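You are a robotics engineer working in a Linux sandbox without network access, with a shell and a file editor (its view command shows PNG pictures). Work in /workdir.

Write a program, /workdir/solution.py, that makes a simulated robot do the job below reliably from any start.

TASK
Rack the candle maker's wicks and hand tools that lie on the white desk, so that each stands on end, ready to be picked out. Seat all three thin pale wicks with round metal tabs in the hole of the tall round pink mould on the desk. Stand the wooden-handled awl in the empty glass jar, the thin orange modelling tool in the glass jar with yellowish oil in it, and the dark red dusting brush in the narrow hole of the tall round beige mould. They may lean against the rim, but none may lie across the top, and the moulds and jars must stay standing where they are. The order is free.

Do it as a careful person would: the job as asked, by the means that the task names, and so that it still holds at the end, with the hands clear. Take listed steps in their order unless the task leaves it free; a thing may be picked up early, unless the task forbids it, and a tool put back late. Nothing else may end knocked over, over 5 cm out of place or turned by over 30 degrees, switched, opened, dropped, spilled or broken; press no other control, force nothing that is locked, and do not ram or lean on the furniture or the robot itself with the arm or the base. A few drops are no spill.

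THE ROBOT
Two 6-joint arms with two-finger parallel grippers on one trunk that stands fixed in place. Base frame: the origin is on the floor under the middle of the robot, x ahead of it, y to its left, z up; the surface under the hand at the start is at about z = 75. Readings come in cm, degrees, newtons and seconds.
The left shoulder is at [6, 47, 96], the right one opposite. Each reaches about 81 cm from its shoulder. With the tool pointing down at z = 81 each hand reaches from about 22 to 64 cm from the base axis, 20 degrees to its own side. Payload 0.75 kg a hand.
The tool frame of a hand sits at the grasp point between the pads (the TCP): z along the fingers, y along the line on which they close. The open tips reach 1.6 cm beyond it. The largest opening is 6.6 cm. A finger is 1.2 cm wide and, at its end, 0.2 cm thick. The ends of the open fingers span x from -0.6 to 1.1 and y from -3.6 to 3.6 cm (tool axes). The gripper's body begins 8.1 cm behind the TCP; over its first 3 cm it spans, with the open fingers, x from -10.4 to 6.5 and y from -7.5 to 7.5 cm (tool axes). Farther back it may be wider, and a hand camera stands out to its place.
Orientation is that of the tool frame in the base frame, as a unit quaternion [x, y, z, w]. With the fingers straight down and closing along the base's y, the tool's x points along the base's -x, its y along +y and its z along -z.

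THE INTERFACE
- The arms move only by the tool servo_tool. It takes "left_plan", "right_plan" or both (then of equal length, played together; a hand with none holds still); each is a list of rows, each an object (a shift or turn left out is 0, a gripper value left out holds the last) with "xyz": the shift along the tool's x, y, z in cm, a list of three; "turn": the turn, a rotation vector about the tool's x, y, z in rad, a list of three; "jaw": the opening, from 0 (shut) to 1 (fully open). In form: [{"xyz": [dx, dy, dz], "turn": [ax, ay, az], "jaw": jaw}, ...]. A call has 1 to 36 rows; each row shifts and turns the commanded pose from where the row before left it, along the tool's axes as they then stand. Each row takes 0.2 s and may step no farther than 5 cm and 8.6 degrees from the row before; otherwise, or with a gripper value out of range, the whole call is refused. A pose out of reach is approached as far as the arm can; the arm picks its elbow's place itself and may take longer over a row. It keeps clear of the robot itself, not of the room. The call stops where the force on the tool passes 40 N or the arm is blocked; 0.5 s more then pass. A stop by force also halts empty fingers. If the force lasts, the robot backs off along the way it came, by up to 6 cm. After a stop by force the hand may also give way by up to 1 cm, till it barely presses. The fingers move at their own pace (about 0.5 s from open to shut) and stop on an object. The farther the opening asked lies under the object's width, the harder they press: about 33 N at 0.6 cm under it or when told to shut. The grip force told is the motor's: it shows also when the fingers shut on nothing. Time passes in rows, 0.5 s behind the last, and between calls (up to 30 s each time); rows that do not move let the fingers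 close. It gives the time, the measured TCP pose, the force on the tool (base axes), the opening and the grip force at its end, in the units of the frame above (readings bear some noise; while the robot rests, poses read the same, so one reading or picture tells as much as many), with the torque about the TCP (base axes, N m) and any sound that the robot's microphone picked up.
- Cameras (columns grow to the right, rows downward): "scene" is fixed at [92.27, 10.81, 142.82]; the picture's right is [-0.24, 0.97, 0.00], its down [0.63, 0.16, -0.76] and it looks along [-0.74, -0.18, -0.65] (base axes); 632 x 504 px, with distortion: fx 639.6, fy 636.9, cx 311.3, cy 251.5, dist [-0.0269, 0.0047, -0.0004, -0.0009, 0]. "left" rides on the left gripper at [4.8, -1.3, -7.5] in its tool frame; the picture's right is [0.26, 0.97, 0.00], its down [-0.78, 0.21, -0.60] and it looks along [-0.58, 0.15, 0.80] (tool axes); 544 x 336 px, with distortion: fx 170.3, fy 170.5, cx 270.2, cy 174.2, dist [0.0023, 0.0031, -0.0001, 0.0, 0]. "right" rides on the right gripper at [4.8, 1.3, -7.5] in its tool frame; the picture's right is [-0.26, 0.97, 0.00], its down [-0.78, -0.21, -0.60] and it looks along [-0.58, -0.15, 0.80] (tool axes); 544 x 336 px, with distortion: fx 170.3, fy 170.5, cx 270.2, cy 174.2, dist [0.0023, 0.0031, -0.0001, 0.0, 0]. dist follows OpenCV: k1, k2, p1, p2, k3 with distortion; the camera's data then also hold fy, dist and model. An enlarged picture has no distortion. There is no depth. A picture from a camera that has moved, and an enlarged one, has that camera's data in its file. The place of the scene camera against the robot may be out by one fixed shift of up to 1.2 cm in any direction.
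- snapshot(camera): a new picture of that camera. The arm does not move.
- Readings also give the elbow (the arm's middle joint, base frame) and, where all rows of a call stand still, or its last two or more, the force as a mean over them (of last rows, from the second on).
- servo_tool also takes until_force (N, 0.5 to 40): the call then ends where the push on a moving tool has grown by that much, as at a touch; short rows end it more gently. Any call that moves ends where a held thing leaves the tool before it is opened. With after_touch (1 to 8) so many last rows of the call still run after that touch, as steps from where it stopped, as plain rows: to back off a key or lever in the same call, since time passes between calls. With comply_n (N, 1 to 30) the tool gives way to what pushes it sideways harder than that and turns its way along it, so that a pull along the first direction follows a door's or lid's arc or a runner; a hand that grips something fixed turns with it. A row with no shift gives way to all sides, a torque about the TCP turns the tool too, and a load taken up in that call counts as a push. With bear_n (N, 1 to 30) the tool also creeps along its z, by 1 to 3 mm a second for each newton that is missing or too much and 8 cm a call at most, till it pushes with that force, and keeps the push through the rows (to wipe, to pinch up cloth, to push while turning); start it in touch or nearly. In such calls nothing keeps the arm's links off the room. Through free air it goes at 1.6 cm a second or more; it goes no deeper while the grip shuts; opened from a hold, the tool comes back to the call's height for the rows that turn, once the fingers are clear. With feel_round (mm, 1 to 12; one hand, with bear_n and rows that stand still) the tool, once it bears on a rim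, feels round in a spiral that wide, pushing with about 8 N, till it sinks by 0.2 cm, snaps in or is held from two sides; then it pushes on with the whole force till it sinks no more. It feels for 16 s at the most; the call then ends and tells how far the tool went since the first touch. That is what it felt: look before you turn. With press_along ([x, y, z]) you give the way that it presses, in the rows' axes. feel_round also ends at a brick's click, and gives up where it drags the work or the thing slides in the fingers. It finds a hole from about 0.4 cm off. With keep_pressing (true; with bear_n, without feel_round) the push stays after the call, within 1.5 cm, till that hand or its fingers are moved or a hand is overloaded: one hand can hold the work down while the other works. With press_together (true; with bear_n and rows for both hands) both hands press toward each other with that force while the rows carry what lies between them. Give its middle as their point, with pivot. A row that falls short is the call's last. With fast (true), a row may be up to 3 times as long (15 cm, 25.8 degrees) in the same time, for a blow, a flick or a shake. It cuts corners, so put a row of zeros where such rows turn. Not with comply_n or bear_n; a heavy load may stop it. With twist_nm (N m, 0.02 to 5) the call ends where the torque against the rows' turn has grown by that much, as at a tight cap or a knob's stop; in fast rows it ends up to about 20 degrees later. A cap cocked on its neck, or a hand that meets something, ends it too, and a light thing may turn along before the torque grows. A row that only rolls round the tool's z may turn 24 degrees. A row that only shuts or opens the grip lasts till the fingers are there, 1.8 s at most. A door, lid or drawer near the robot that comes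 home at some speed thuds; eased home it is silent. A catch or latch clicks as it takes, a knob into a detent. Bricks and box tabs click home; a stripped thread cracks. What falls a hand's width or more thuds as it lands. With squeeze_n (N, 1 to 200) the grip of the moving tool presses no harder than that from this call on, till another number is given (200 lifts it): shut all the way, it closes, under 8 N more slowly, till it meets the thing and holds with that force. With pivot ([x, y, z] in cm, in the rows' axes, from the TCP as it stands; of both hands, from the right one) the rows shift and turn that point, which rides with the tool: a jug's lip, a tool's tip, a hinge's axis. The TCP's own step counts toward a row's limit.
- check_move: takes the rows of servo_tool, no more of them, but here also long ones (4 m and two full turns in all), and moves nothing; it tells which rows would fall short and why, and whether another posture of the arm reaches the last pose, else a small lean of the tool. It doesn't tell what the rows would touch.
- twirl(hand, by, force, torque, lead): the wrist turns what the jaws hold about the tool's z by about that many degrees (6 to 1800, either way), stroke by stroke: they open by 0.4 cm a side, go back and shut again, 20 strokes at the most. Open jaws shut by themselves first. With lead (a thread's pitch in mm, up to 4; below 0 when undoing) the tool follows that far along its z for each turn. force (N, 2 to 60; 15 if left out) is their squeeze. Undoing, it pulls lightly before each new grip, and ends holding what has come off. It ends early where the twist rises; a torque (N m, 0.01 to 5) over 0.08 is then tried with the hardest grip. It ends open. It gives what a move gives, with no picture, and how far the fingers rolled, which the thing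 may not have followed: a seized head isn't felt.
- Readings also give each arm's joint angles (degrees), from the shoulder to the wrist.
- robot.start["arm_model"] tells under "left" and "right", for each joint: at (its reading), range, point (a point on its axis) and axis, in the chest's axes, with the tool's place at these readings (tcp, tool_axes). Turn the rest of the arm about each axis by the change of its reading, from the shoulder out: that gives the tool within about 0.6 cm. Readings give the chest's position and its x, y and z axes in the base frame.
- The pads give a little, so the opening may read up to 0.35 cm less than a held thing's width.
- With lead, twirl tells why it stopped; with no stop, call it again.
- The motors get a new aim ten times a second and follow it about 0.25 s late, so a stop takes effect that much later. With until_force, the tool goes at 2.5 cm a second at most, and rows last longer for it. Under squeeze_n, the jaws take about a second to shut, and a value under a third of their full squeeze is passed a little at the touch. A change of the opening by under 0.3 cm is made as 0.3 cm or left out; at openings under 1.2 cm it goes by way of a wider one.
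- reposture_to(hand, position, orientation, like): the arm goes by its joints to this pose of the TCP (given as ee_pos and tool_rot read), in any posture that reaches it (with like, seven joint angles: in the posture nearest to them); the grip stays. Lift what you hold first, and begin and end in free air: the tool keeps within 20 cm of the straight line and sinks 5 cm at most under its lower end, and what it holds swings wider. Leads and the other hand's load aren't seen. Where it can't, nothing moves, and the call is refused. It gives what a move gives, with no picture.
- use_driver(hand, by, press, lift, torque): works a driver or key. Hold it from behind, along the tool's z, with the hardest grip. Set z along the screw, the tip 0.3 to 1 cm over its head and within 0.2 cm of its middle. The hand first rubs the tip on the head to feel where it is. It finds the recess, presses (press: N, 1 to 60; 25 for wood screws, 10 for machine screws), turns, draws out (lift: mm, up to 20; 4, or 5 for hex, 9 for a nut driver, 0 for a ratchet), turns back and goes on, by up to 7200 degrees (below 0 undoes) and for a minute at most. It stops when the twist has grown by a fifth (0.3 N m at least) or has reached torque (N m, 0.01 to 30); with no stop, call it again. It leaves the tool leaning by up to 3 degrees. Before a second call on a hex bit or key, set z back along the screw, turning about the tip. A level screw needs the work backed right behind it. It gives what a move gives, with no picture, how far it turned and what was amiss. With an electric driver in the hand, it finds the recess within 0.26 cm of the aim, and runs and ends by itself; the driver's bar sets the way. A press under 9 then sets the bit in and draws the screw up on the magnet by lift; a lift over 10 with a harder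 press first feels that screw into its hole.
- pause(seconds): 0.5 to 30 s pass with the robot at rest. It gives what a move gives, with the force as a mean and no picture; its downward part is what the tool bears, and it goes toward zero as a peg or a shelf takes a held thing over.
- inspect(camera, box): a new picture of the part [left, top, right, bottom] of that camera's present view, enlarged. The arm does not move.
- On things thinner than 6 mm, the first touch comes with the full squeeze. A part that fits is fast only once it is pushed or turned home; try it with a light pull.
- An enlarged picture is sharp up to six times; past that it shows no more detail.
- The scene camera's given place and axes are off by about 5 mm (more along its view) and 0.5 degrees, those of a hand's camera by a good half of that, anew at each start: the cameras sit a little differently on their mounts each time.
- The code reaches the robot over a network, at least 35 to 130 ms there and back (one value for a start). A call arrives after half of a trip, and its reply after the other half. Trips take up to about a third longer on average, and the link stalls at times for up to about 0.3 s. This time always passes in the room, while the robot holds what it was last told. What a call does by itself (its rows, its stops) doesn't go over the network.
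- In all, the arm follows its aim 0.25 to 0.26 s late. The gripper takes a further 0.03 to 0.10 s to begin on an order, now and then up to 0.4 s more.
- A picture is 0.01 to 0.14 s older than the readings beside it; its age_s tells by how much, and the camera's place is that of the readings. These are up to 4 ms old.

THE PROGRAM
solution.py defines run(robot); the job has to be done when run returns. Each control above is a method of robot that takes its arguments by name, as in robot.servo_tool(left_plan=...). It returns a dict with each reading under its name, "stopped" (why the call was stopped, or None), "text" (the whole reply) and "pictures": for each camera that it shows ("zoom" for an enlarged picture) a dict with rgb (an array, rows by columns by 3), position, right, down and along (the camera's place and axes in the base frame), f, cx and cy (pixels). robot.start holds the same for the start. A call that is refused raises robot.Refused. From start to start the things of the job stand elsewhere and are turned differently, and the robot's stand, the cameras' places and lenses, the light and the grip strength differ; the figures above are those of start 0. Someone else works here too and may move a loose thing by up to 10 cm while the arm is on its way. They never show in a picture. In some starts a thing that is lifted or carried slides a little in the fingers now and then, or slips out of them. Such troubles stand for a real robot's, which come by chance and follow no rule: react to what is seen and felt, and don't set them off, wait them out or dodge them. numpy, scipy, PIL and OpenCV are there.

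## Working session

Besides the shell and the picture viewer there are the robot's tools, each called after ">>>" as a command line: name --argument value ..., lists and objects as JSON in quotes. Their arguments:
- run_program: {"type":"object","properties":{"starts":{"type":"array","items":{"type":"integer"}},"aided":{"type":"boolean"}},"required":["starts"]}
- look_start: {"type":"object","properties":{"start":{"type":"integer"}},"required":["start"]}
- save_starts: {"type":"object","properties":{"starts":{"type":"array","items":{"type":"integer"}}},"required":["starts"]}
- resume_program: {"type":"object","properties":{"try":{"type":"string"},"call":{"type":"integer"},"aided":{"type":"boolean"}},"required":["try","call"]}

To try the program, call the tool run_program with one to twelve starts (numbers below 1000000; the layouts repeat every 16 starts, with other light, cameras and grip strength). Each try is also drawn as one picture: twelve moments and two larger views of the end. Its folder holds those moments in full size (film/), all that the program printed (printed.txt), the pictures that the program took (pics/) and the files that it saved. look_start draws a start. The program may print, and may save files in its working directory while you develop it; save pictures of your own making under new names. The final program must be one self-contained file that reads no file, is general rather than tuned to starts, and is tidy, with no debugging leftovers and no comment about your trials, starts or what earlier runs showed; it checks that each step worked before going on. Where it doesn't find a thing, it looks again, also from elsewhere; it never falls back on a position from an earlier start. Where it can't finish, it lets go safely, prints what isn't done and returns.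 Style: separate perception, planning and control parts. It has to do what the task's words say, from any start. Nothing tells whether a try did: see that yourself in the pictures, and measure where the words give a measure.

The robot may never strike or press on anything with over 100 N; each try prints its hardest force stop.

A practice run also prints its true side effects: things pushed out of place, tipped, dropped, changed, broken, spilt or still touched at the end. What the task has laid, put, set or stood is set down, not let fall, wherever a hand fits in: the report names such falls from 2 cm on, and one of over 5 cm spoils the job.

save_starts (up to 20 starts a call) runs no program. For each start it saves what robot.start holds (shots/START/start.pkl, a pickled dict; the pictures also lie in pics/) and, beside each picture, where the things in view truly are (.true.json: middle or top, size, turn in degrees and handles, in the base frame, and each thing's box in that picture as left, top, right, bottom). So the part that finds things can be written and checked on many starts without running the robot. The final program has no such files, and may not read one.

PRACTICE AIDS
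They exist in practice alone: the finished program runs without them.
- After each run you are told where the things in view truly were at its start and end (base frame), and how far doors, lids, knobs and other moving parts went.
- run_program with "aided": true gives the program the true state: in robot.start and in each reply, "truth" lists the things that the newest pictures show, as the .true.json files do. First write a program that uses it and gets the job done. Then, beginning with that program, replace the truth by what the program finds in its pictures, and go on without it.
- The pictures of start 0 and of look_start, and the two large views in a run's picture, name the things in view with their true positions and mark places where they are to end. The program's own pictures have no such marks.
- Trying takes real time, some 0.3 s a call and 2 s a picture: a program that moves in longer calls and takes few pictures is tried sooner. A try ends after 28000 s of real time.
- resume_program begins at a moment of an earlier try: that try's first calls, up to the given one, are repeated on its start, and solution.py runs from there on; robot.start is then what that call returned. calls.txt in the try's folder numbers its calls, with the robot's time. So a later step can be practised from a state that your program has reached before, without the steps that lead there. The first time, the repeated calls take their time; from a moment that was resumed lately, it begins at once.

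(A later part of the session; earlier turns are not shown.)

View /workdir/tmp/a.png

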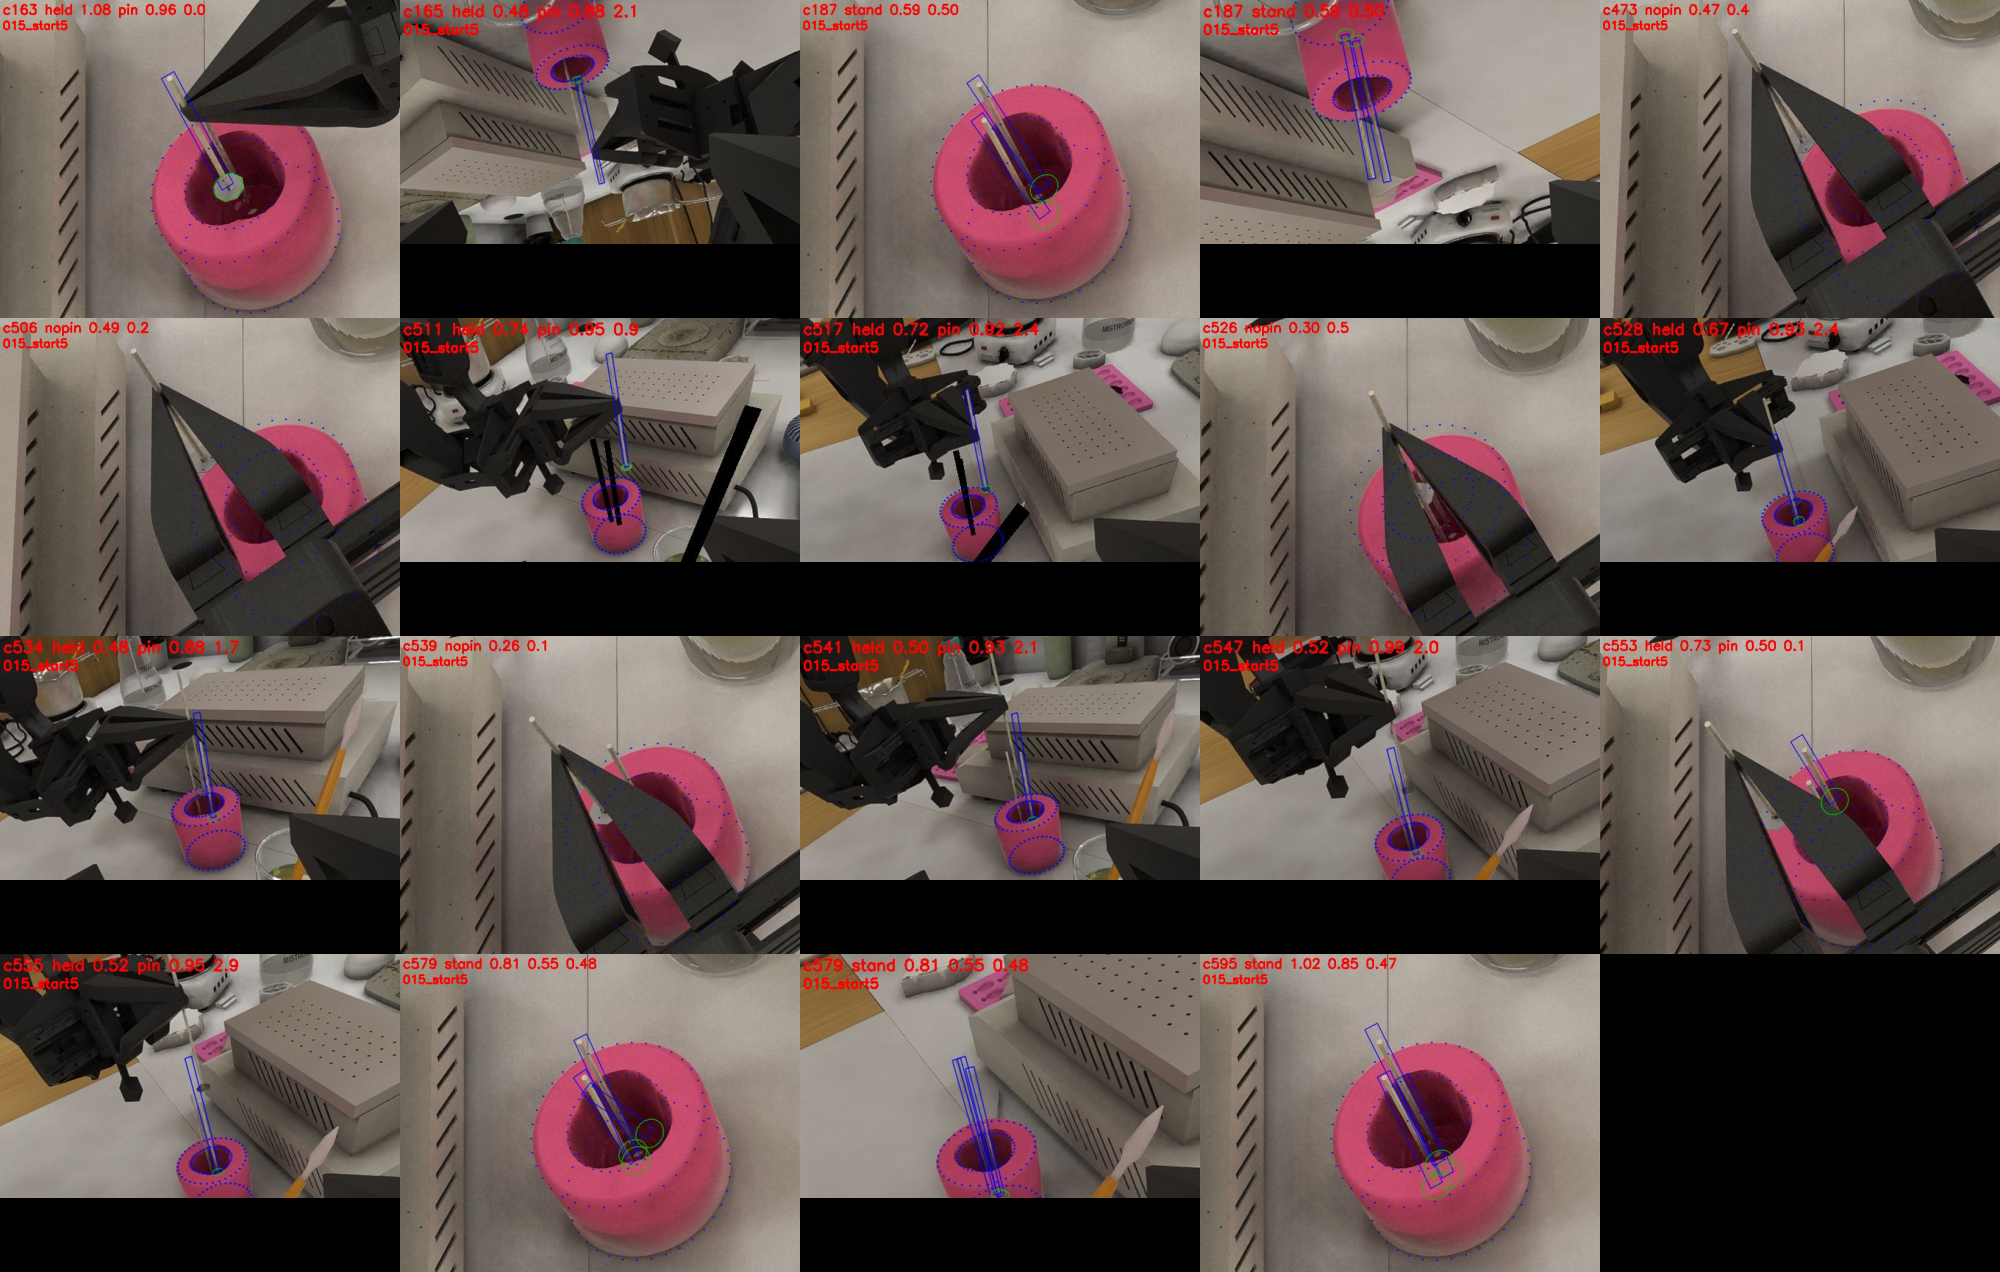

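```bash
cd /workdir && wc -l src/*.py && cat src/1_head.py src/2_perception.py
```

```text
  238 src/1_head.py
  490 src/2_perception.py
  334 src/3_planning.py
  146 src/4_control.py
  315 src/5_job.py
 1523 total
"""Racks a candle maker's wicks and hand tools: each is stood on end in its mould or jar.

Every loose thing is treated as a rod. One hand pinches it off the desk under the eye of its own
camera and turns it upright; the scene camera and the other hand's camera then measure where its
foot is against the mouth of its holder, and it is lowered to the holder's floor and let go.

Parts: things and geometry, perception, planning, control, and the job that ties them together.
Lengths are in cm and in the base frame, angles in radians unless they say otherwise.
"""
import contextlib
import copy
import itertools
from dataclasses import dataclass, field, replace
from typing import NamedTuple

import cv2
import numpy as np
from scipy.spatial.transform import Rotation

# ======================================================================================
# Things and geometry
# ======================================================================================

DEG = np.pi / 180
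EX, EY, UP = np.eye(3)
DESK_Z = 75.0
WORK_X, WORK_Y = (19.0, 66.0), (-56.0, 50.0)      # the part of the desk that the hands reach
HANDS = ("left", "right")


@dataclass(frozen=True)
class HolderKind:
    """A round mould or jar. Heights count from the desk."""
    name: str
    radius: float
    height: float
    hole: float             # radius
    floor: float            # to which a rod is lowered
    colour: tuple           # redness and yellowness against the white desk; of a jar, its content's
    glass: bool = False


@dataclass(frozen=True)
class RodKind:
    """A long thing. Distances count from its foot, the end that goes into the holder."""
    name: str
    count: int
    holder: HolderKind
    profile: tuple          # (distance, radius) from foot to head
    colour: tuple
    body: tuple             # the stretch that has that colour
    rest: tuple             # height of foot and head over the desk where it lies
    grips: tuple            # where it may be held, the best first
    opening: float          # of the jaws as they go round it
    release: float          # the same as they let go
    slant: float            # liked best between the fingers and the square to the rod, degrees
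    lean: float             # with which it is set down, degrees
    seat: float             # of its foot from the holder's middle, the way that it leans
    tab: float = 0.0        # radius of the disc at its foot
    reversible: bool = False

    @property
    def length(self):
        return self.profile[-1][0]

    @property
    def thickness(self):
        return 2 * self.radius(self.grips[0])

    def radius(self, distance):
        return np.interp(distance, *zip(*self.profile))


PINK_MOULD = HolderKind("pink mould", radius=3.4, height=6.0, hole=2.0, floor=2.1, colour=(0.88, -0.37))
BEIGE_MOULD = HolderKind("beige mould", radius=3.5, height=6.0, hole=1.5, floor=3.4, colour=(0.04, 0.1))
EMPTY_JAR = HolderKind("empty jar", radius=3.1, height=6.8, hole=2.85, floor=0.7, colour=(), glass=True)
OIL_JAR = replace(EMPTY_JAR, name="jar with oil", colour=(0.1, 0.36))
HOLDER_KINDS = (PINK_MOULD, BEIGE_MOULD, OIL_JAR, EMPTY_JAR)

WICK = RodKind(
    "wick", 3, PINK_MOULD, profile=((0, 0.1), (10, 0.1)),
    colour=(0.04, 0.13), body=(0.4, 10), rest=(0.58, 0.08), grips=(7.8, 7.0),
    opening=1.5, release=0.8, slant=5, lean=0, seat=0.65, tab=0.58)
MODELLING_TOOL = RodKind(
    "modelling tool", 1, OIL_JAR,
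    profile=((0, 0.05), (1.2, 0.35), (2.6, 0.17), (3.3, 0.17), (3.35, 0.28), (5, 0.45),
             (12.2, 0.45), (13.85, 0.28), (13.9, 0.17), (14.6, 0.17), (16, 0.35), (17.2, 0.05)),
    colour=(0.37, 0.88), body=(3.35, 13.85), rest=(0.45, 0.45), grips=(10.2, 11.2, 9.4, 12.2),
    opening=2.4, release=2.4, slant=20, lean=27, seat=-1.6, reversible=True)
AWL = RodKind(
    "awl", 1, EMPTY_JAR,
    profile=((0, 0.03), (5.1, 0.12), (5.15, 0.35), (5.95, 0.37), (6, 0.45), (9, 0.72), (13, 0.8),
             (13.8, 0.45)),
    colour=(0.27, 0.49), body=(6, 13.8), rest=(0.65, 0.8), grips=(10.6, 11.6, 9.6),
    opening=3.2, release=3.2, slant=20, lean=27, seat=-1.6)
BRUSH = RodKind(
    "brush", 1, BEIGE_MOULD,
    profile=((0, 0.27), (8, 0.53), (11.5, 0.48), (13.6, 0.55), (14.8, 0.68), (16.2, 0.2)),
    colour=(0.56, -0.05), body=(0, 11.5), rest=(0.45, 0.68), grips=(8.6, 9.8, 7.4, 11),
    opening=2.6, release=2.6, slant=20, lean=15, seat=-0.2)
ROD_KINDS = (WICK, MODELLING_TOOL, AWL, BRUSH)


def unit(v):
    return v / np.maximum(np.linalg.norm(v, axis=-1, keepdims=True), 1e-9)


def level(v):
    """The horizontal part of a vector."""
    return v * [1.0, 1.0, 0.0]


def heading(azimuth, elevation=0.0):
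    azimuth, elevation = np.broadcast_arrays(azimuth, elevation)
    flat = np.cos(elevation)
    return np.stack([flat * np.cos(azimuth), flat * np.sin(azimuth), np.sin(elevation)], -1)


def turn(axis, angle):
    """Rotation matrices about unit axes."""
    return Rotation.from_rotvec(np.asarray(angle)[..., None] * axis).as_matrix()


def turn_between(a, b):
    """The least rotation that takes the unit vector a to b."""
    normal = np.cross(a, b)
    return turn(unit(normal), np.arctan2(np.linalg.norm(normal, axis=-1), np.sum(a * b, -1)))


def segment_distance(points, a, b):
    share = np.clip(np.sum((points - a) * (b - a), -1) / np.sum((b - a) ** 2, -1), 0, 1)
    return np.linalg.norm(points - a - share[..., None] * (b - a), axis=-1)


def combinations(*choices):
    """One array for each list of choices; together they run through all combinations."""
    return np.array(np.meshgrid(*choices, indexing="ij"), float).reshape(len(choices), -1)


class Pose(NamedTuple):
    """Place and axes of a hand's tool frame; it may also hold a whole batch of them."""
    pos: np.ndarray
    rot: np.ndarray

    def shifted(self, by):
        return Pose(self.pos + by, self.rot)

    def pick(self, index):
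        return Pose(self.pos[index], self.rot[index])


@dataclass(eq=False)
class Rod:
    """A long thing in space; it may also hold a whole batch of places for it."""
    kind: RodKind
    foot: np.ndarray
    axis: np.ndarray
    score: float = 0.0

    def at(self, distance):
        if np.ndim(distance):
            return self.foot[..., None, :] + distance[:, None] * self.axis[..., None, :]
        return self.foot + distance * self.axis

    @property
    def head(self):
        return self.at(self.kind.length)

    @property
    def middle(self):
        """Of its body."""
        return self.at(np.mean(self.kind.body))

    def shifted(self, by):
        return replace(self, foot=self.foot + by)

    def reversed(self):
        return replace(self, foot=self.head, axis=-self.axis)

    def in_tool(self, pose):
        return Rod(self.kind, (self.foot - pose.pos) @ pose.rot, self.axis @ pose.rot)

    def in_base(self, pose):
        return Rod(self.kind, pose.pos + pose.rot @ self.foot, pose.rot @ self.axis)


def lying_rod(kind, middle, direction):
    """The rod as it rests on the desk, with its head that way from the middle of its body."""
    along = unit(level(direction))
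    foot = level(middle) - np.mean(kind.body) * along + (DESK_Z + kind.rest[0]) * UP
    return Rod(kind, foot, unit(kind.length * along + (kind.rest[1] - kind.rest[0]) * UP))


@dataclass(eq=False)
class Holder:
    """A mould or jar in its place. Its score is 0 while it is only remembered, not seen."""
    kind: HolderKind
    mouth: np.ndarray
    score: float = 0.0
    axis: np.ndarray = field(default_factory=UP.copy)

    def at(self, height):
        return self.mouth + np.multiply.outer(np.subtract(height, self.kind.height), UP)

    def shifted(self, by):
        return replace(self, mouth=self.mouth + by)


@dataclass
class Desk:
    """What is known of the things. Racked rods are kept relative to their holder's mouth."""
    holders: dict = field(default_factory=dict)
    lying: list = field(default_factory=list)
    racked: list = field(default_factory=list)

    def standing(self):
        return [rod.shifted(self.holders[rod.kind.holder].mouth) for rod in self.racked
                if rod.kind.holder in self.holders]

    def mates(self, kind):
        return [rod for rod in self.racked if rod.kind is kind]

    def wanted(self):
        """The kinds of rods that aren't all racked yet."""
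        return [kind for kind in ROD_KINDS if len(self.mates(kind)) < kind.count]

    def shift(self, by):
        for holder in self.holders.values():
            holder.mouth = holder.mouth + by
        for rod in self.lying:
            rod.foot = rod.foot + by


class Setback(Exception):
    """A step did not work out; the job takes a new look at the desk and tries again."""



# ======================================================================================
# Perception
# ======================================================================================

PLAN_DETAIL = 14.0          # pixels per cm in a plan of the desk
SURE_ROD, SURE_HOLDER = 0.45, 0.72          # the least scores of things that count as seen
DESK_SPOTS = combinations(np.arange(*WORK_X, 1.5), np.arange(*WORK_Y, 1.5), (DESK_Z,)).T


def ramp(value, zero, one):
    return np.clip((value - zero) / (one - zero), 0, 1)


def blurred(layer, sigma):
    return cv2.GaussianBlur(layer, (0, 0), sigma) if sigma else layer


class View:
    """A picture, the pinhole camera that took it, and the layers that things are sought in.

    Tint is the logarithm of the white desk's colour. Where the picture shows nothing, it is black."""

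    def __init__(self, rgb, place, matrix, tint):
        self.rgb, self.place, self.matrix, self.tint = rgb, place, matrix, tint
        self.blur = 0.0
        self._layers = {}

    @classmethod
    def of(cls, picture, tint=None):
        lens = np.array([[picture["f"], 0, picture["cx"]], [0, picture["f"], picture["cy"]], [0, 0, 1]])
        axes = np.array([picture["right"], picture["down"], picture["along"]])
        view = cls(np.asarray(picture["rgb"], np.float32), np.array(picture["position"], float), lens @ axes, tint)
        if tint is None:
            colours = np.log(view.sample(view.rgb, DESK_SPOTS[None])[0] + 8)
            whiteness = colours.min(1)
            view.tint = np.median(colours[whiteness > np.sort(whiteness)[-20] - 0.4], 0)
        return view

    def but(self, **changes):
        """The same picture with another place or blur."""
        view = copy.copy(self)
        vars(view).update(changes)
        return view

    def without(self, rods):
        """The same picture with the rods blacked out, so that they are not taken for others."""
        rgb = self.rgb.copy()
        for rod in rods:
            side = (rod.kind.thickness / 2 + 0.15) * unit(np.cross(rod.axis, rod.foot - self.place))
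            head = rod.head + 0.5 * rod.axis
            corners = np.array([rod.foot - side, rod.foot + side, head + side, head - side])
            cv2.fillConvexPoly(rgb, np.int32(self.project(corners).round()), (0, 0, 0))
        return View(rgb, self.place, self.matrix, self.tint)

    @property
    def size(self):
        return np.array(self.rgb.shape[1::-1])

    def project(self, points):
        rays = (points - self.place).reshape(-1, 3) @ self.matrix.T
        return (rays[:, :2] / np.maximum(rays[:, 2:], 0.5)).reshape(*points.shape[:-1], 2)

    def cast(self, pixels, z):
        """Where the rays through the pixels reach the height z."""
        rays = np.insert(np.asarray(pixels, float), 2, 1, axis=-1) @ np.linalg.inv(self.matrix).T
        return self.place + rays * (z - self.place[2]) / rays[..., 2:]

    def sample(self, layer, points):
        pixels = self.project(points).astype(np.float32).reshape(len(points), -1, 2)
        return cv2.remap(layer, pixels, None, cv2.INTER_LINEAR).reshape(points.shape[:-1] + layer.shape[2:])

    def layer(self, make, *arguments):
        """What make draws from this picture, blurred; each is worked out once."""
        sharp, soft = ((make, arguments, blur) for blur in (0.0, self.blur))
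        if sharp not in self._layers:
            self._layers[sharp] = make(self.but(blur=0.0), *arguments).astype(np.float32)
        if soft not in self._layers:
            self._layers[soft] = blurred(self._layers[sharp], self.blur)
        return self._layers[soft]

    def outline(self, lines):
        """How well edges run along the pieces of lines given by their points: 1 at best, 0 by chance."""
        across, down = np.moveaxis(unit(np.diff(self.project(lines), axis=-2)), -1, 0)
        edge = self.sample(self.layer(edges), (lines[..., 1:, :] + lines[..., :-1, :]) / 2)
        return edge[..., 0] * (down ** 2 - across ** 2) - 2 * edge[..., 1] * across * down


def tones(view):
    """Brightness, redness and yellowness against the desk, as logarithms."""
    red, green, blue = np.moveaxis(np.log(blurred(view.rgb, 0.7) + 8) - view.tint, -1, 0)
    bright = np.maximum(red, green)
    return np.dstack([bright - np.percentile(bright[::4, ::4], 92), red - green, green - blue])


def edges(view):
    """Edges as vectors up to 1 long, at twice the angle of their normal, so that their sign drops out."""
    weighted = view.layer(tones) * np.float32([1.0, 1.0, 1.5])
    dx, dy = (cv2.Sobel(weighted, -1, *order, scale=1 / 8) for order in ((1, 0), (0, 1)))
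    xx, yy, xy = (blurred(product.sum(2), 0.8) for product in (dx * dx, dy * dy, dx * dy))
    return np.dstack([xx - yy, 2 * xy]) / (np.sqrt(xx + yy) * (np.sqrt(xx + yy) + 0.015) + 1e-9)[..., None]


def shown(view):
    """0 on the black robot and where there is no picture."""
    bright, red, _ = np.moveaxis(view.layer(tones), -1, 0)
    return ramp(bright + 2 * np.maximum(red - 0.15, 0), -1.1, -0.8)


def likeness(view, colour):
    """1 where the picture has the colour. A pale one differs so little from the desk that it is given
    a gentle slope, on which only the contrast to the surroundings counts."""
    bright, red, yellow = np.moveaxis(view.layer(tones), -1, 0)
    strength = np.dot(colour, colour)
    if strength < 0.05:
        return 4 * np.exp(-5 * np.sqrt((red - colour[0]) ** 2 + (yellow - colour[1]) ** 2
                                       + (0.2 * np.minimum(bright + 0.4, 0)) ** 2))
    along = (red * colour[0] + yellow * colour[1]) / strength
    aside = np.abs(red * colour[1] - yellow * colour[0]) / strength
    return ramp(along, 0.5, 0.75) * ramp(along, 1.55, 1.3) * ramp(aside, 0.3, 0.15)


def plan_view(tiles, low, high):
    """Joins pictures from one place into the view of a camera there that looks straight down at the
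    part of the desk between the corners low and high."""
    place = tiles[0].place
    f = PLAN_DETAIL * (place[2] - DESK_Z)
    row, column = PLAN_DETAIL * (place[:2] - low)
    matrix = np.array([[f, 0, column], [0, f, row], [0, 0, 1]]) @ np.array([EY, EX, -UP])
    size = tuple(int(n) for n in PLAN_DETAIL * np.subtract(high, low)[::-1])
< truncated lines 375-435 >
...ps).mean((1, 2))
    if kind.glass:
        rim = np.mean([view.outline(ring(1.015 * radius)) for radius in (kind.hole, kind.radius)], (0, 2))
        return rim + 0.3 * flanks
    hole = 0
    for width in (0.15, 0.35, 0.6):
        inner, outer = (view.sample(view.layer(tones), ring(kind.hole + by, all_round[1:]))[..., 0] for by in (-width, width))
        hole += np.tanh((outer - inner) / 0.3).mean(1) / 3
    face = ring(0.75 * kind.radius, all_round[1:])
    face = np.minimum(view.sample(view.layer(likeness, kind.colour), face), 1).mean(1)
    return face * (0.9 * hole + 0.2 * flanks)


def best_fit(view, scores, vary, reach, step, rounds=3):
    """The thing that shows best among vary(offsets), on a grid of offsets and then on finer ones.

    Where the picture leaves it open, small offsets are preferred."""
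    reach, step, best = np.array(reach, float), np.array(step, float), np.zeros(len(reach))
    pull = 0.02 / reach ** 2
    for _ in range(rounds):
        grid = best + combinations(*(np.arange(-n, n + 1) for n in np.round(reach / step))).T * step
        parts = np.array_split(grid, len(grid) // 2000 + 1)
        values = np.concatenate([scores(view, vary(*part.T[..., None])) for part in parts])
        index = np.argmax(values - grid ** 2 @ pull)
        best, reach, step = grid[index], step, step / 3
    return replace(vary(*best[:, None]), score=values[index])


def fit_lying(view, rod, reach, swing=9 * DEG):
    """The lying rod as the view shows it, within reach (along and across) of where it is thought to be."""
    along = unit(level(rod.axis))
    across = np.cross(UP, along)
    fine = 1.0 if rod.kind.tab else 2.0

    def vary(ahead, aside, angle):
        return lying_rod(rod.kind, rod.middle + ahead * along + aside * across, along + angle * across)

    return best_fit(view, rod_scores, vary, (*reach, swing), (0.45, 0.12 * fine, 1.5 * DEG * fine))


def fit_holder(view, holder, reach):
    return best_fit(view, holder_scores, lambda x, y: holder.shifted(x * EX + y * EY), (reach, reach), (0.15, 0.15))


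def peaks(layer, spacing, most):
    """Rows and columns of the highest local maxima."""
    tops = np.argwhere((layer > 0) & (layer >= cv2.dilate(layer, np.ones((spacing, spacing), np.uint8))))
    return tops[np.argsort(-layer[tuple(tops.T)])[:most]]


def on_desk(points):
    return np.all((points[..., :2] > (WORK_X[0], WORK_Y[0])) & (points[..., :2] < (WORK_X[1], WORK_Y[1])), -1)


def seek_holders(plan, kind, known):
    """Likely places of a holder of that shape in a plan of the desk: the known ones, and where
    edges form a ring as wide as its mouth."""
    scale = (plan.place[2] - DESK_Z) / (plan.place[2] - DESK_Z - kind.height) * PLAN_DETAIL
    radius = scale * ((kind.hole + kind.radius) / 2 if kind.glass else kind.hole)
    down, across = np.indices((2 * int(radius) + 17,) * 2) - (int(radius) + 8)
    distance = np.hypot(across, down) + 1e-6
    ring = np.exp(-((distance - radius) / 3) ** 2) / distance ** 2
    edge = plan.layer(edges)
    votes = (cv2.filter2D(edge[..., 0], -1, ring * (across ** 2 - down ** 2))
             + cv2.filter2D(edge[..., 1], -1, ring * 2 * across * down))
    mouths = plan.cast(peaks(votes, 15, 80)[:, ::-1], DESK_Z + kind.height)
    mouths = mouths[on_desk(mouths)]
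    if len(mouths):
        mouths = mouths[np.argsort(-holder_scores(plan.but(blur=1.5), Holder(kind, mouths)))[:8]]
    return [fit_holder(plan, Holder(kind, mouth), 0.6) for mouth in [*known, *mouths]]


def oiliness(view, jar):
    inside = arc(jar.at(np.array([1.0, 2.0, 3.0])), EX[None], EY[None], 1.5, np.arange(0, 360, 30))
    return np.median(view.sample(view.layer(tones), inside)[..., 2])


def find_holders(plan, desk):
    """The holders in a plan of the desk. One that is still where it was is taken on less evidence."""
    found = {}
    for kind in HOLDER_KINDS:
        known = [desk.holders[kind].mouth] if kind in desk.holders else []
        best = SURE_HOLDER
        for holder in seek_holders(plan, kind, known):
            score = holder.score + sum(0.2 * (np.linalg.norm(holder.mouth - mouth) < 1) for mouth in known)
            free = all(np.linalg.norm(holder.mouth - other.mouth) > 5.5
                       for other in found.values() if other.kind is not kind)
            if score > best and free and (not kind.glass or (oiliness(plan, holder) > 0.08) == (kind is OIL_JAR)):
                found[kind], best = holder, score
    return found


def tab_shade(view, rod):
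    """From -1 to 1, how much darker than the desk round it the foot of a lying rod is."""
    side = np.cross(UP, rod.axis)[None]
    tab = arc(rod.foot[None], side, UP[None], 0.6 * rod.kind.tab, np.arange(0, 360, 30))
    round_it = arc(rod.foot[None], side, -rod.axis[None], 3 * rod.kind.tab, np.arange(-30, 211, 20))
    tab, round_it = (view.sample(view.layer(tones), points)[..., 0] for points in (tab, round_it))
    return np.tanh((np.percentile(round_it, 35) - tab.mean()) / 0.15)


def desk_share(view, rod):
    """How much of what is beside a lying rod looks like the white desk."""
    aside = (rod.kind.thickness / 2 + 0.8) * np.cross(UP, rod.axis)
    spots = rod.at(np.linspace(0, rod.kind.length, 12)) + np.array([[aside], [-aside]])
    bright, red, yellow = view.sample(view.layer(tones), spots).T
    return np.mean((bright > -0.6) & (np.hypot(red, yellow) < 0.13))


def seek_rods(plan, kind):
    """Likely places of a rod of that kind in a plan of the desk, starting from thin streaks of its colour."""
    width = int(PLAN_DETAIL * (2 * kind.thickness + 0.3)) | 1
    thin = cv2.morphologyEx(plan.layer(likeness, kind.colour), cv2.MORPH_TOPHAT, np.ones((width, width), np.uint8))
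    seeds = peaks(blurred(np.minimum(thin, 1), max(width / 8, 1.5)) - 0.2, 15, 1000)
    seeds = plan.cast(seeds[:, ::-1], DESK_Z + np.mean(kind.rest))
    directions = heading(np.arange(0, 360, 2 if kind.tab else 4) * DEG)
    leads = []
    for seed in seeds[on_desk(seeds)][:100 * kind.count]:
        scores = rod_scores(plan, lying_rod(kind, seed, directions))
        forth = directions[scores.argmax()]
        back = directions[np.argmax(scores + (directions @ forth < -0.9))]
        leads.append((scores.max(), seed, (forth, back)))
    rods = []
    for _, seed, ways in sorted(leads, key=lambda lead: -lead[0]):
        if len(rods) < kind.count + 4 and all(segment_distance(seed, rod.foot, rod.head) > 0.6 for rod in rods):
            ways = [fit_lying(plan, lying_rod(kind, seed, way), (5, 0.6), 3 * DEG) for way in ways]
            rod = max(ways, key=lambda way: way.score + 0.5 * tab_shade(plan, way))
            if all(np.linalg.norm(rod.middle - other.middle) > 1 for other in rods):
                rods.append(rod)
    return rods


def find_rods(plan, desk):
    """The rods that lie in a plan of the desk. What is seen in one place counts for one thing only."""
    def in_plan(points):
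        return plan.cast(plan.project(np.array(points)), DESK_Z + 0.4)

    found = []
    for rod in sorted((rod for kind in ROD_KINDS for rod in seek_rods(plan, kind)), key=lambda rod: -rod.score):
        marks = rod.at(np.linspace(*rod.kind.body, 7))
        taken = [np.median(segment_distance(marks, *in_plan([other.foot, other.head]))) < 1.0
                 for other in found + desk.standing()]
        for holder in desk.holders.values():
            taken.append(segment_distance(holder.at(0), rod.foot, rod.head) < holder.kind.radius - 0.7)
            if holder.kind is rod.kind.holder and desk.mates(rod.kind):
                taken.append(segment_distance(in_plan(holder.mouth), rod.foot, rod.head) < holder.kind.hole + 0.5)
        if rod.score > SURE_ROD and desk_share(plan, rod) > 0.3 and not any(taken):
            found.append(rod)
    return found


def pin(view, holder, reach):
    """The view with its camera turned so that it shows the holder just where that is thought to be.
    Whatever it shows near the holder is then right relative to it. None if the holder isn't seen."""
    def vary(aside, up, farther=0.0):
        sight = holder.mouth - view.place
        side = unit(np.cross(UP, sight))
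        swing = turn(up * side + aside * np.cross(side, unit(sight)), 1 / np.linalg.norm(sight))
        return Holder(holder.kind, view.place + swing @ sight + farther * (swing @ unit(sight)), axis=swing @ UP)

    for reaches, steps in (((reach, reach), (0.12, 0.12)), ((0.2, 0.2, 2.0), (0.1, 0.1, 1.0))):
        seen = best_fit(view.but(blur=1.0), holder_scores, vary, reaches, steps, rounds=2)
        back = turn_between(seen.axis, UP)
        view = view.but(place=holder.mouth + back @ (view.place - seen.mouth), matrix=view.matrix @ back.T)
    return view if seen.score > SURE_HOLDER - 0.22 else None


def fit_held(view, rod, reach):
    """The rod in the air as the view shows it, at the distance where it is thought to be."""
    side = unit(np.cross(rod.axis, rod.middle - view.place))
    up = unit(np.cross(rod.middle - view.place, side))
    centre = np.mean(rod.kind.body)
    fine = 1.0 if rod.kind.tab else 2.0

    def vary(ahead, aside, angle, nod):
        axis = unit(rod.axis + angle * side + nod * np.cross(side, rod.axis))
        return Rod(rod.kind, rod.middle + ahead * up + aside * side - centre * axis, axis)

    return best_fit(view, rod_scores, vary, (max(reach, 2.0), reach, (5 + 3 * reach) * DEG, 6 * DEG),
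                    (0.3, 0.12 * fine, 1.5 * DEG * fine, 6 * DEG))


class Sighting(NamedTuple):
    eye: np.ndarray
    rod: Rod
    twist: float            # by which the camera may be rolled


def sight_held(view, rod, reach, twist):
    """What a pinned view shows of a rod in the air, or None. If need be, it is sought farther off."""
    for wider in (1, 1.8):
        seen = fit_held(view, rod, wider * reach)
        if seen.score > SURE_ROD:
            return Sighting(view.place, seen, twist)
    return None


def fuse(sightings, expected, mouth):
    """The rod that best explains what pinned views show of it, by least squares on its foot and
    head. Also gives how far its foot may be off, from the views' spread and their disagreement."""
    length = expected.kind.length
    rows, values = [], []

    def claim(direction, shares, rod, doubt):
        rows.append(np.outer(shares, direction).ravel() / doubt)
        values.append(rows[-1] @ np.r_[rod.foot, rod.head])

    for direction, doubt in ((EX, 2.5), (EY, 2.5), (UP, 1.0)):
        claim(direction, (0.3, 0.7), expected, doubt)
        claim(direction, (-1, 1), expected, 4 * DEG * length)
    claim(expected.axis, (-1, 1), expected, 0.02)
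    for eye, rod, twist in sightings:
        side = unit(np.cross(rod.axis, rod.foot - eye))
        for distance in rod.kind.body:
            point, shares = rod.at(distance), (1 - distance / length, distance / length)
            doubt = 0.08 + twist * np.linalg.norm(point - mouth)
            claim(side, shares, rod, doubt)
            claim(unit(np.cross(side, point - eye)), shares, rod, 0.3 + 0.03 * distance)
    rows, values = np.array(rows), np.array(values)
    spread = np.linalg.inv(rows.T @ rows)
    foot, head = np.split(spread @ rows.T @ values, 2)
    misfit = np.sum((rows @ np.r_[foot, head] - values) ** 2) / (len(rows) - 6)
    doubt = np.sqrt(np.linalg.eigvalsh(spread[:2, :2])[-1] * max(misfit, 1))
    return Rod(expected.kind, foot, unit(head - foot), misfit), doubt


def find_standing(views, kind, holder, most):
    """The rods that pinned views show standing in the holder."""
    depth, hole = holder.kind.height - holder.kind.floor, holder.kind.hole

    def within(radius, x, y):
        return (x * EX + y * EY) * radius / np.maximum(np.hypot(x, y), radius)

    def vary(foot_x, foot_y, neck_x, neck_y):
        foot = within(hole - kind.tab, foot_x, foot_y) - depth * UP
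        return Rod(kind, holder.mouth + foot, unit(within(hole + 0.2, neck_x, neck_y) - foot))

    def scores(all_views, rods):
        each = np.array([rod_scores(view, rods, depth + 0.3) for view in all_views])
        return np.sqrt(np.maximum(each, 0.1)).mean(0) ** 2

    found = []
    reach = np.array([hole - kind.tab] * 2 + [hole] * 2)
    while len(found) < most:
        rod = best_fit([view.without(found) for view in views], scores, vary, reach, reach / [4, 4, 11, 11], 2)
        if rod.score < SURE_ROD - 0.06:
            break
        found.append(rod)
    return found


class Eyes:
    """Takes enlarged pictures with the three cameras."""

    def __init__(self, robot):
        self.robot = robot
        self.scene = View.of(robot.start["pictures"]["scene"])

    def _whole(self, camera):
        return self.scene if camera == "scene" else View.of(self.robot.snapshot(camera=camera)["pictures"][camera])

    def _part(self, camera, whole, low, high):
        reply = self.robot.inspect(camera=camera, box=[int(edge) for edge in (*low, *high)])
        return View.of(reply["pictures"]["zoom"], whole.tint).but(place=whole.place)

    def look(self, camera, points, margin):
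        """A view of the points with a margin round them, as far as the camera takes them in."""
        whole = self._whole(camera)
        pixels = whole.project(np.array(points)[:, None] + margin * np.r_[np.eye(3), -np.eye(3)]).reshape(-1, 2)
        low = np.clip(pixels.min(0), 0, whole.size - 40)
        return self._part(camera, whole, low, np.clip(pixels.max(0), low + 40, whole.size))

    def plan(self, camera):
        """A plan of the desk; of a hand's camera, the part under it."""
        whole = self._whole(camera)
        spots = DESK_SPOTS
        if camera != "scene":
            spots = spots[np.linalg.norm(level(spots - whole.place), axis=1) < 32]
        tile = whole.size / 3
        stride = (whole.size - tile) / 3
        pixels = np.r_[whole.project(spots), [whole.size / 2]]
        pixels = pixels[np.all((pixels >= 0) & (pixels < whole.size), 1)]
        corners = stride * np.unique(np.clip(np.round((pixels - tile / 2) / stride), 0, 3).astype(int), axis=0)
        tiles = [self._part(camera, whole, corner, corner + tile) for corner in corners]
        return plan_view(tiles, spots.min(0)[:2] - 6, spots.max(0)[:2] + 6)

    def lying(self, hand, rod, reach):
        """The lying rod as the hand's camera shows it."""
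        view = self.look(hand, [rod.foot, rod.head], reach + 0.5).but(blur=0.7)
        seen = fit_lying(view, rod, (reach, reach))
        if seen.score < SURE_ROD:
            raise Setback(f"the {rod.kind.name} is not where it was seen")
        return seen

    def holder(self, camera, holder, points):
        """A view of the holder and the points, pinned to the holder; None if it doesn't show that.
        The scene camera has told where the holder is, while a hand's camera may be well off."""
        margin, reach = (4.5, 0.6) if camera == "scene" else (6.5, 4.2)
        return pin(self.look(camera, [holder.at(3), *points], margin), holder, reach)
```

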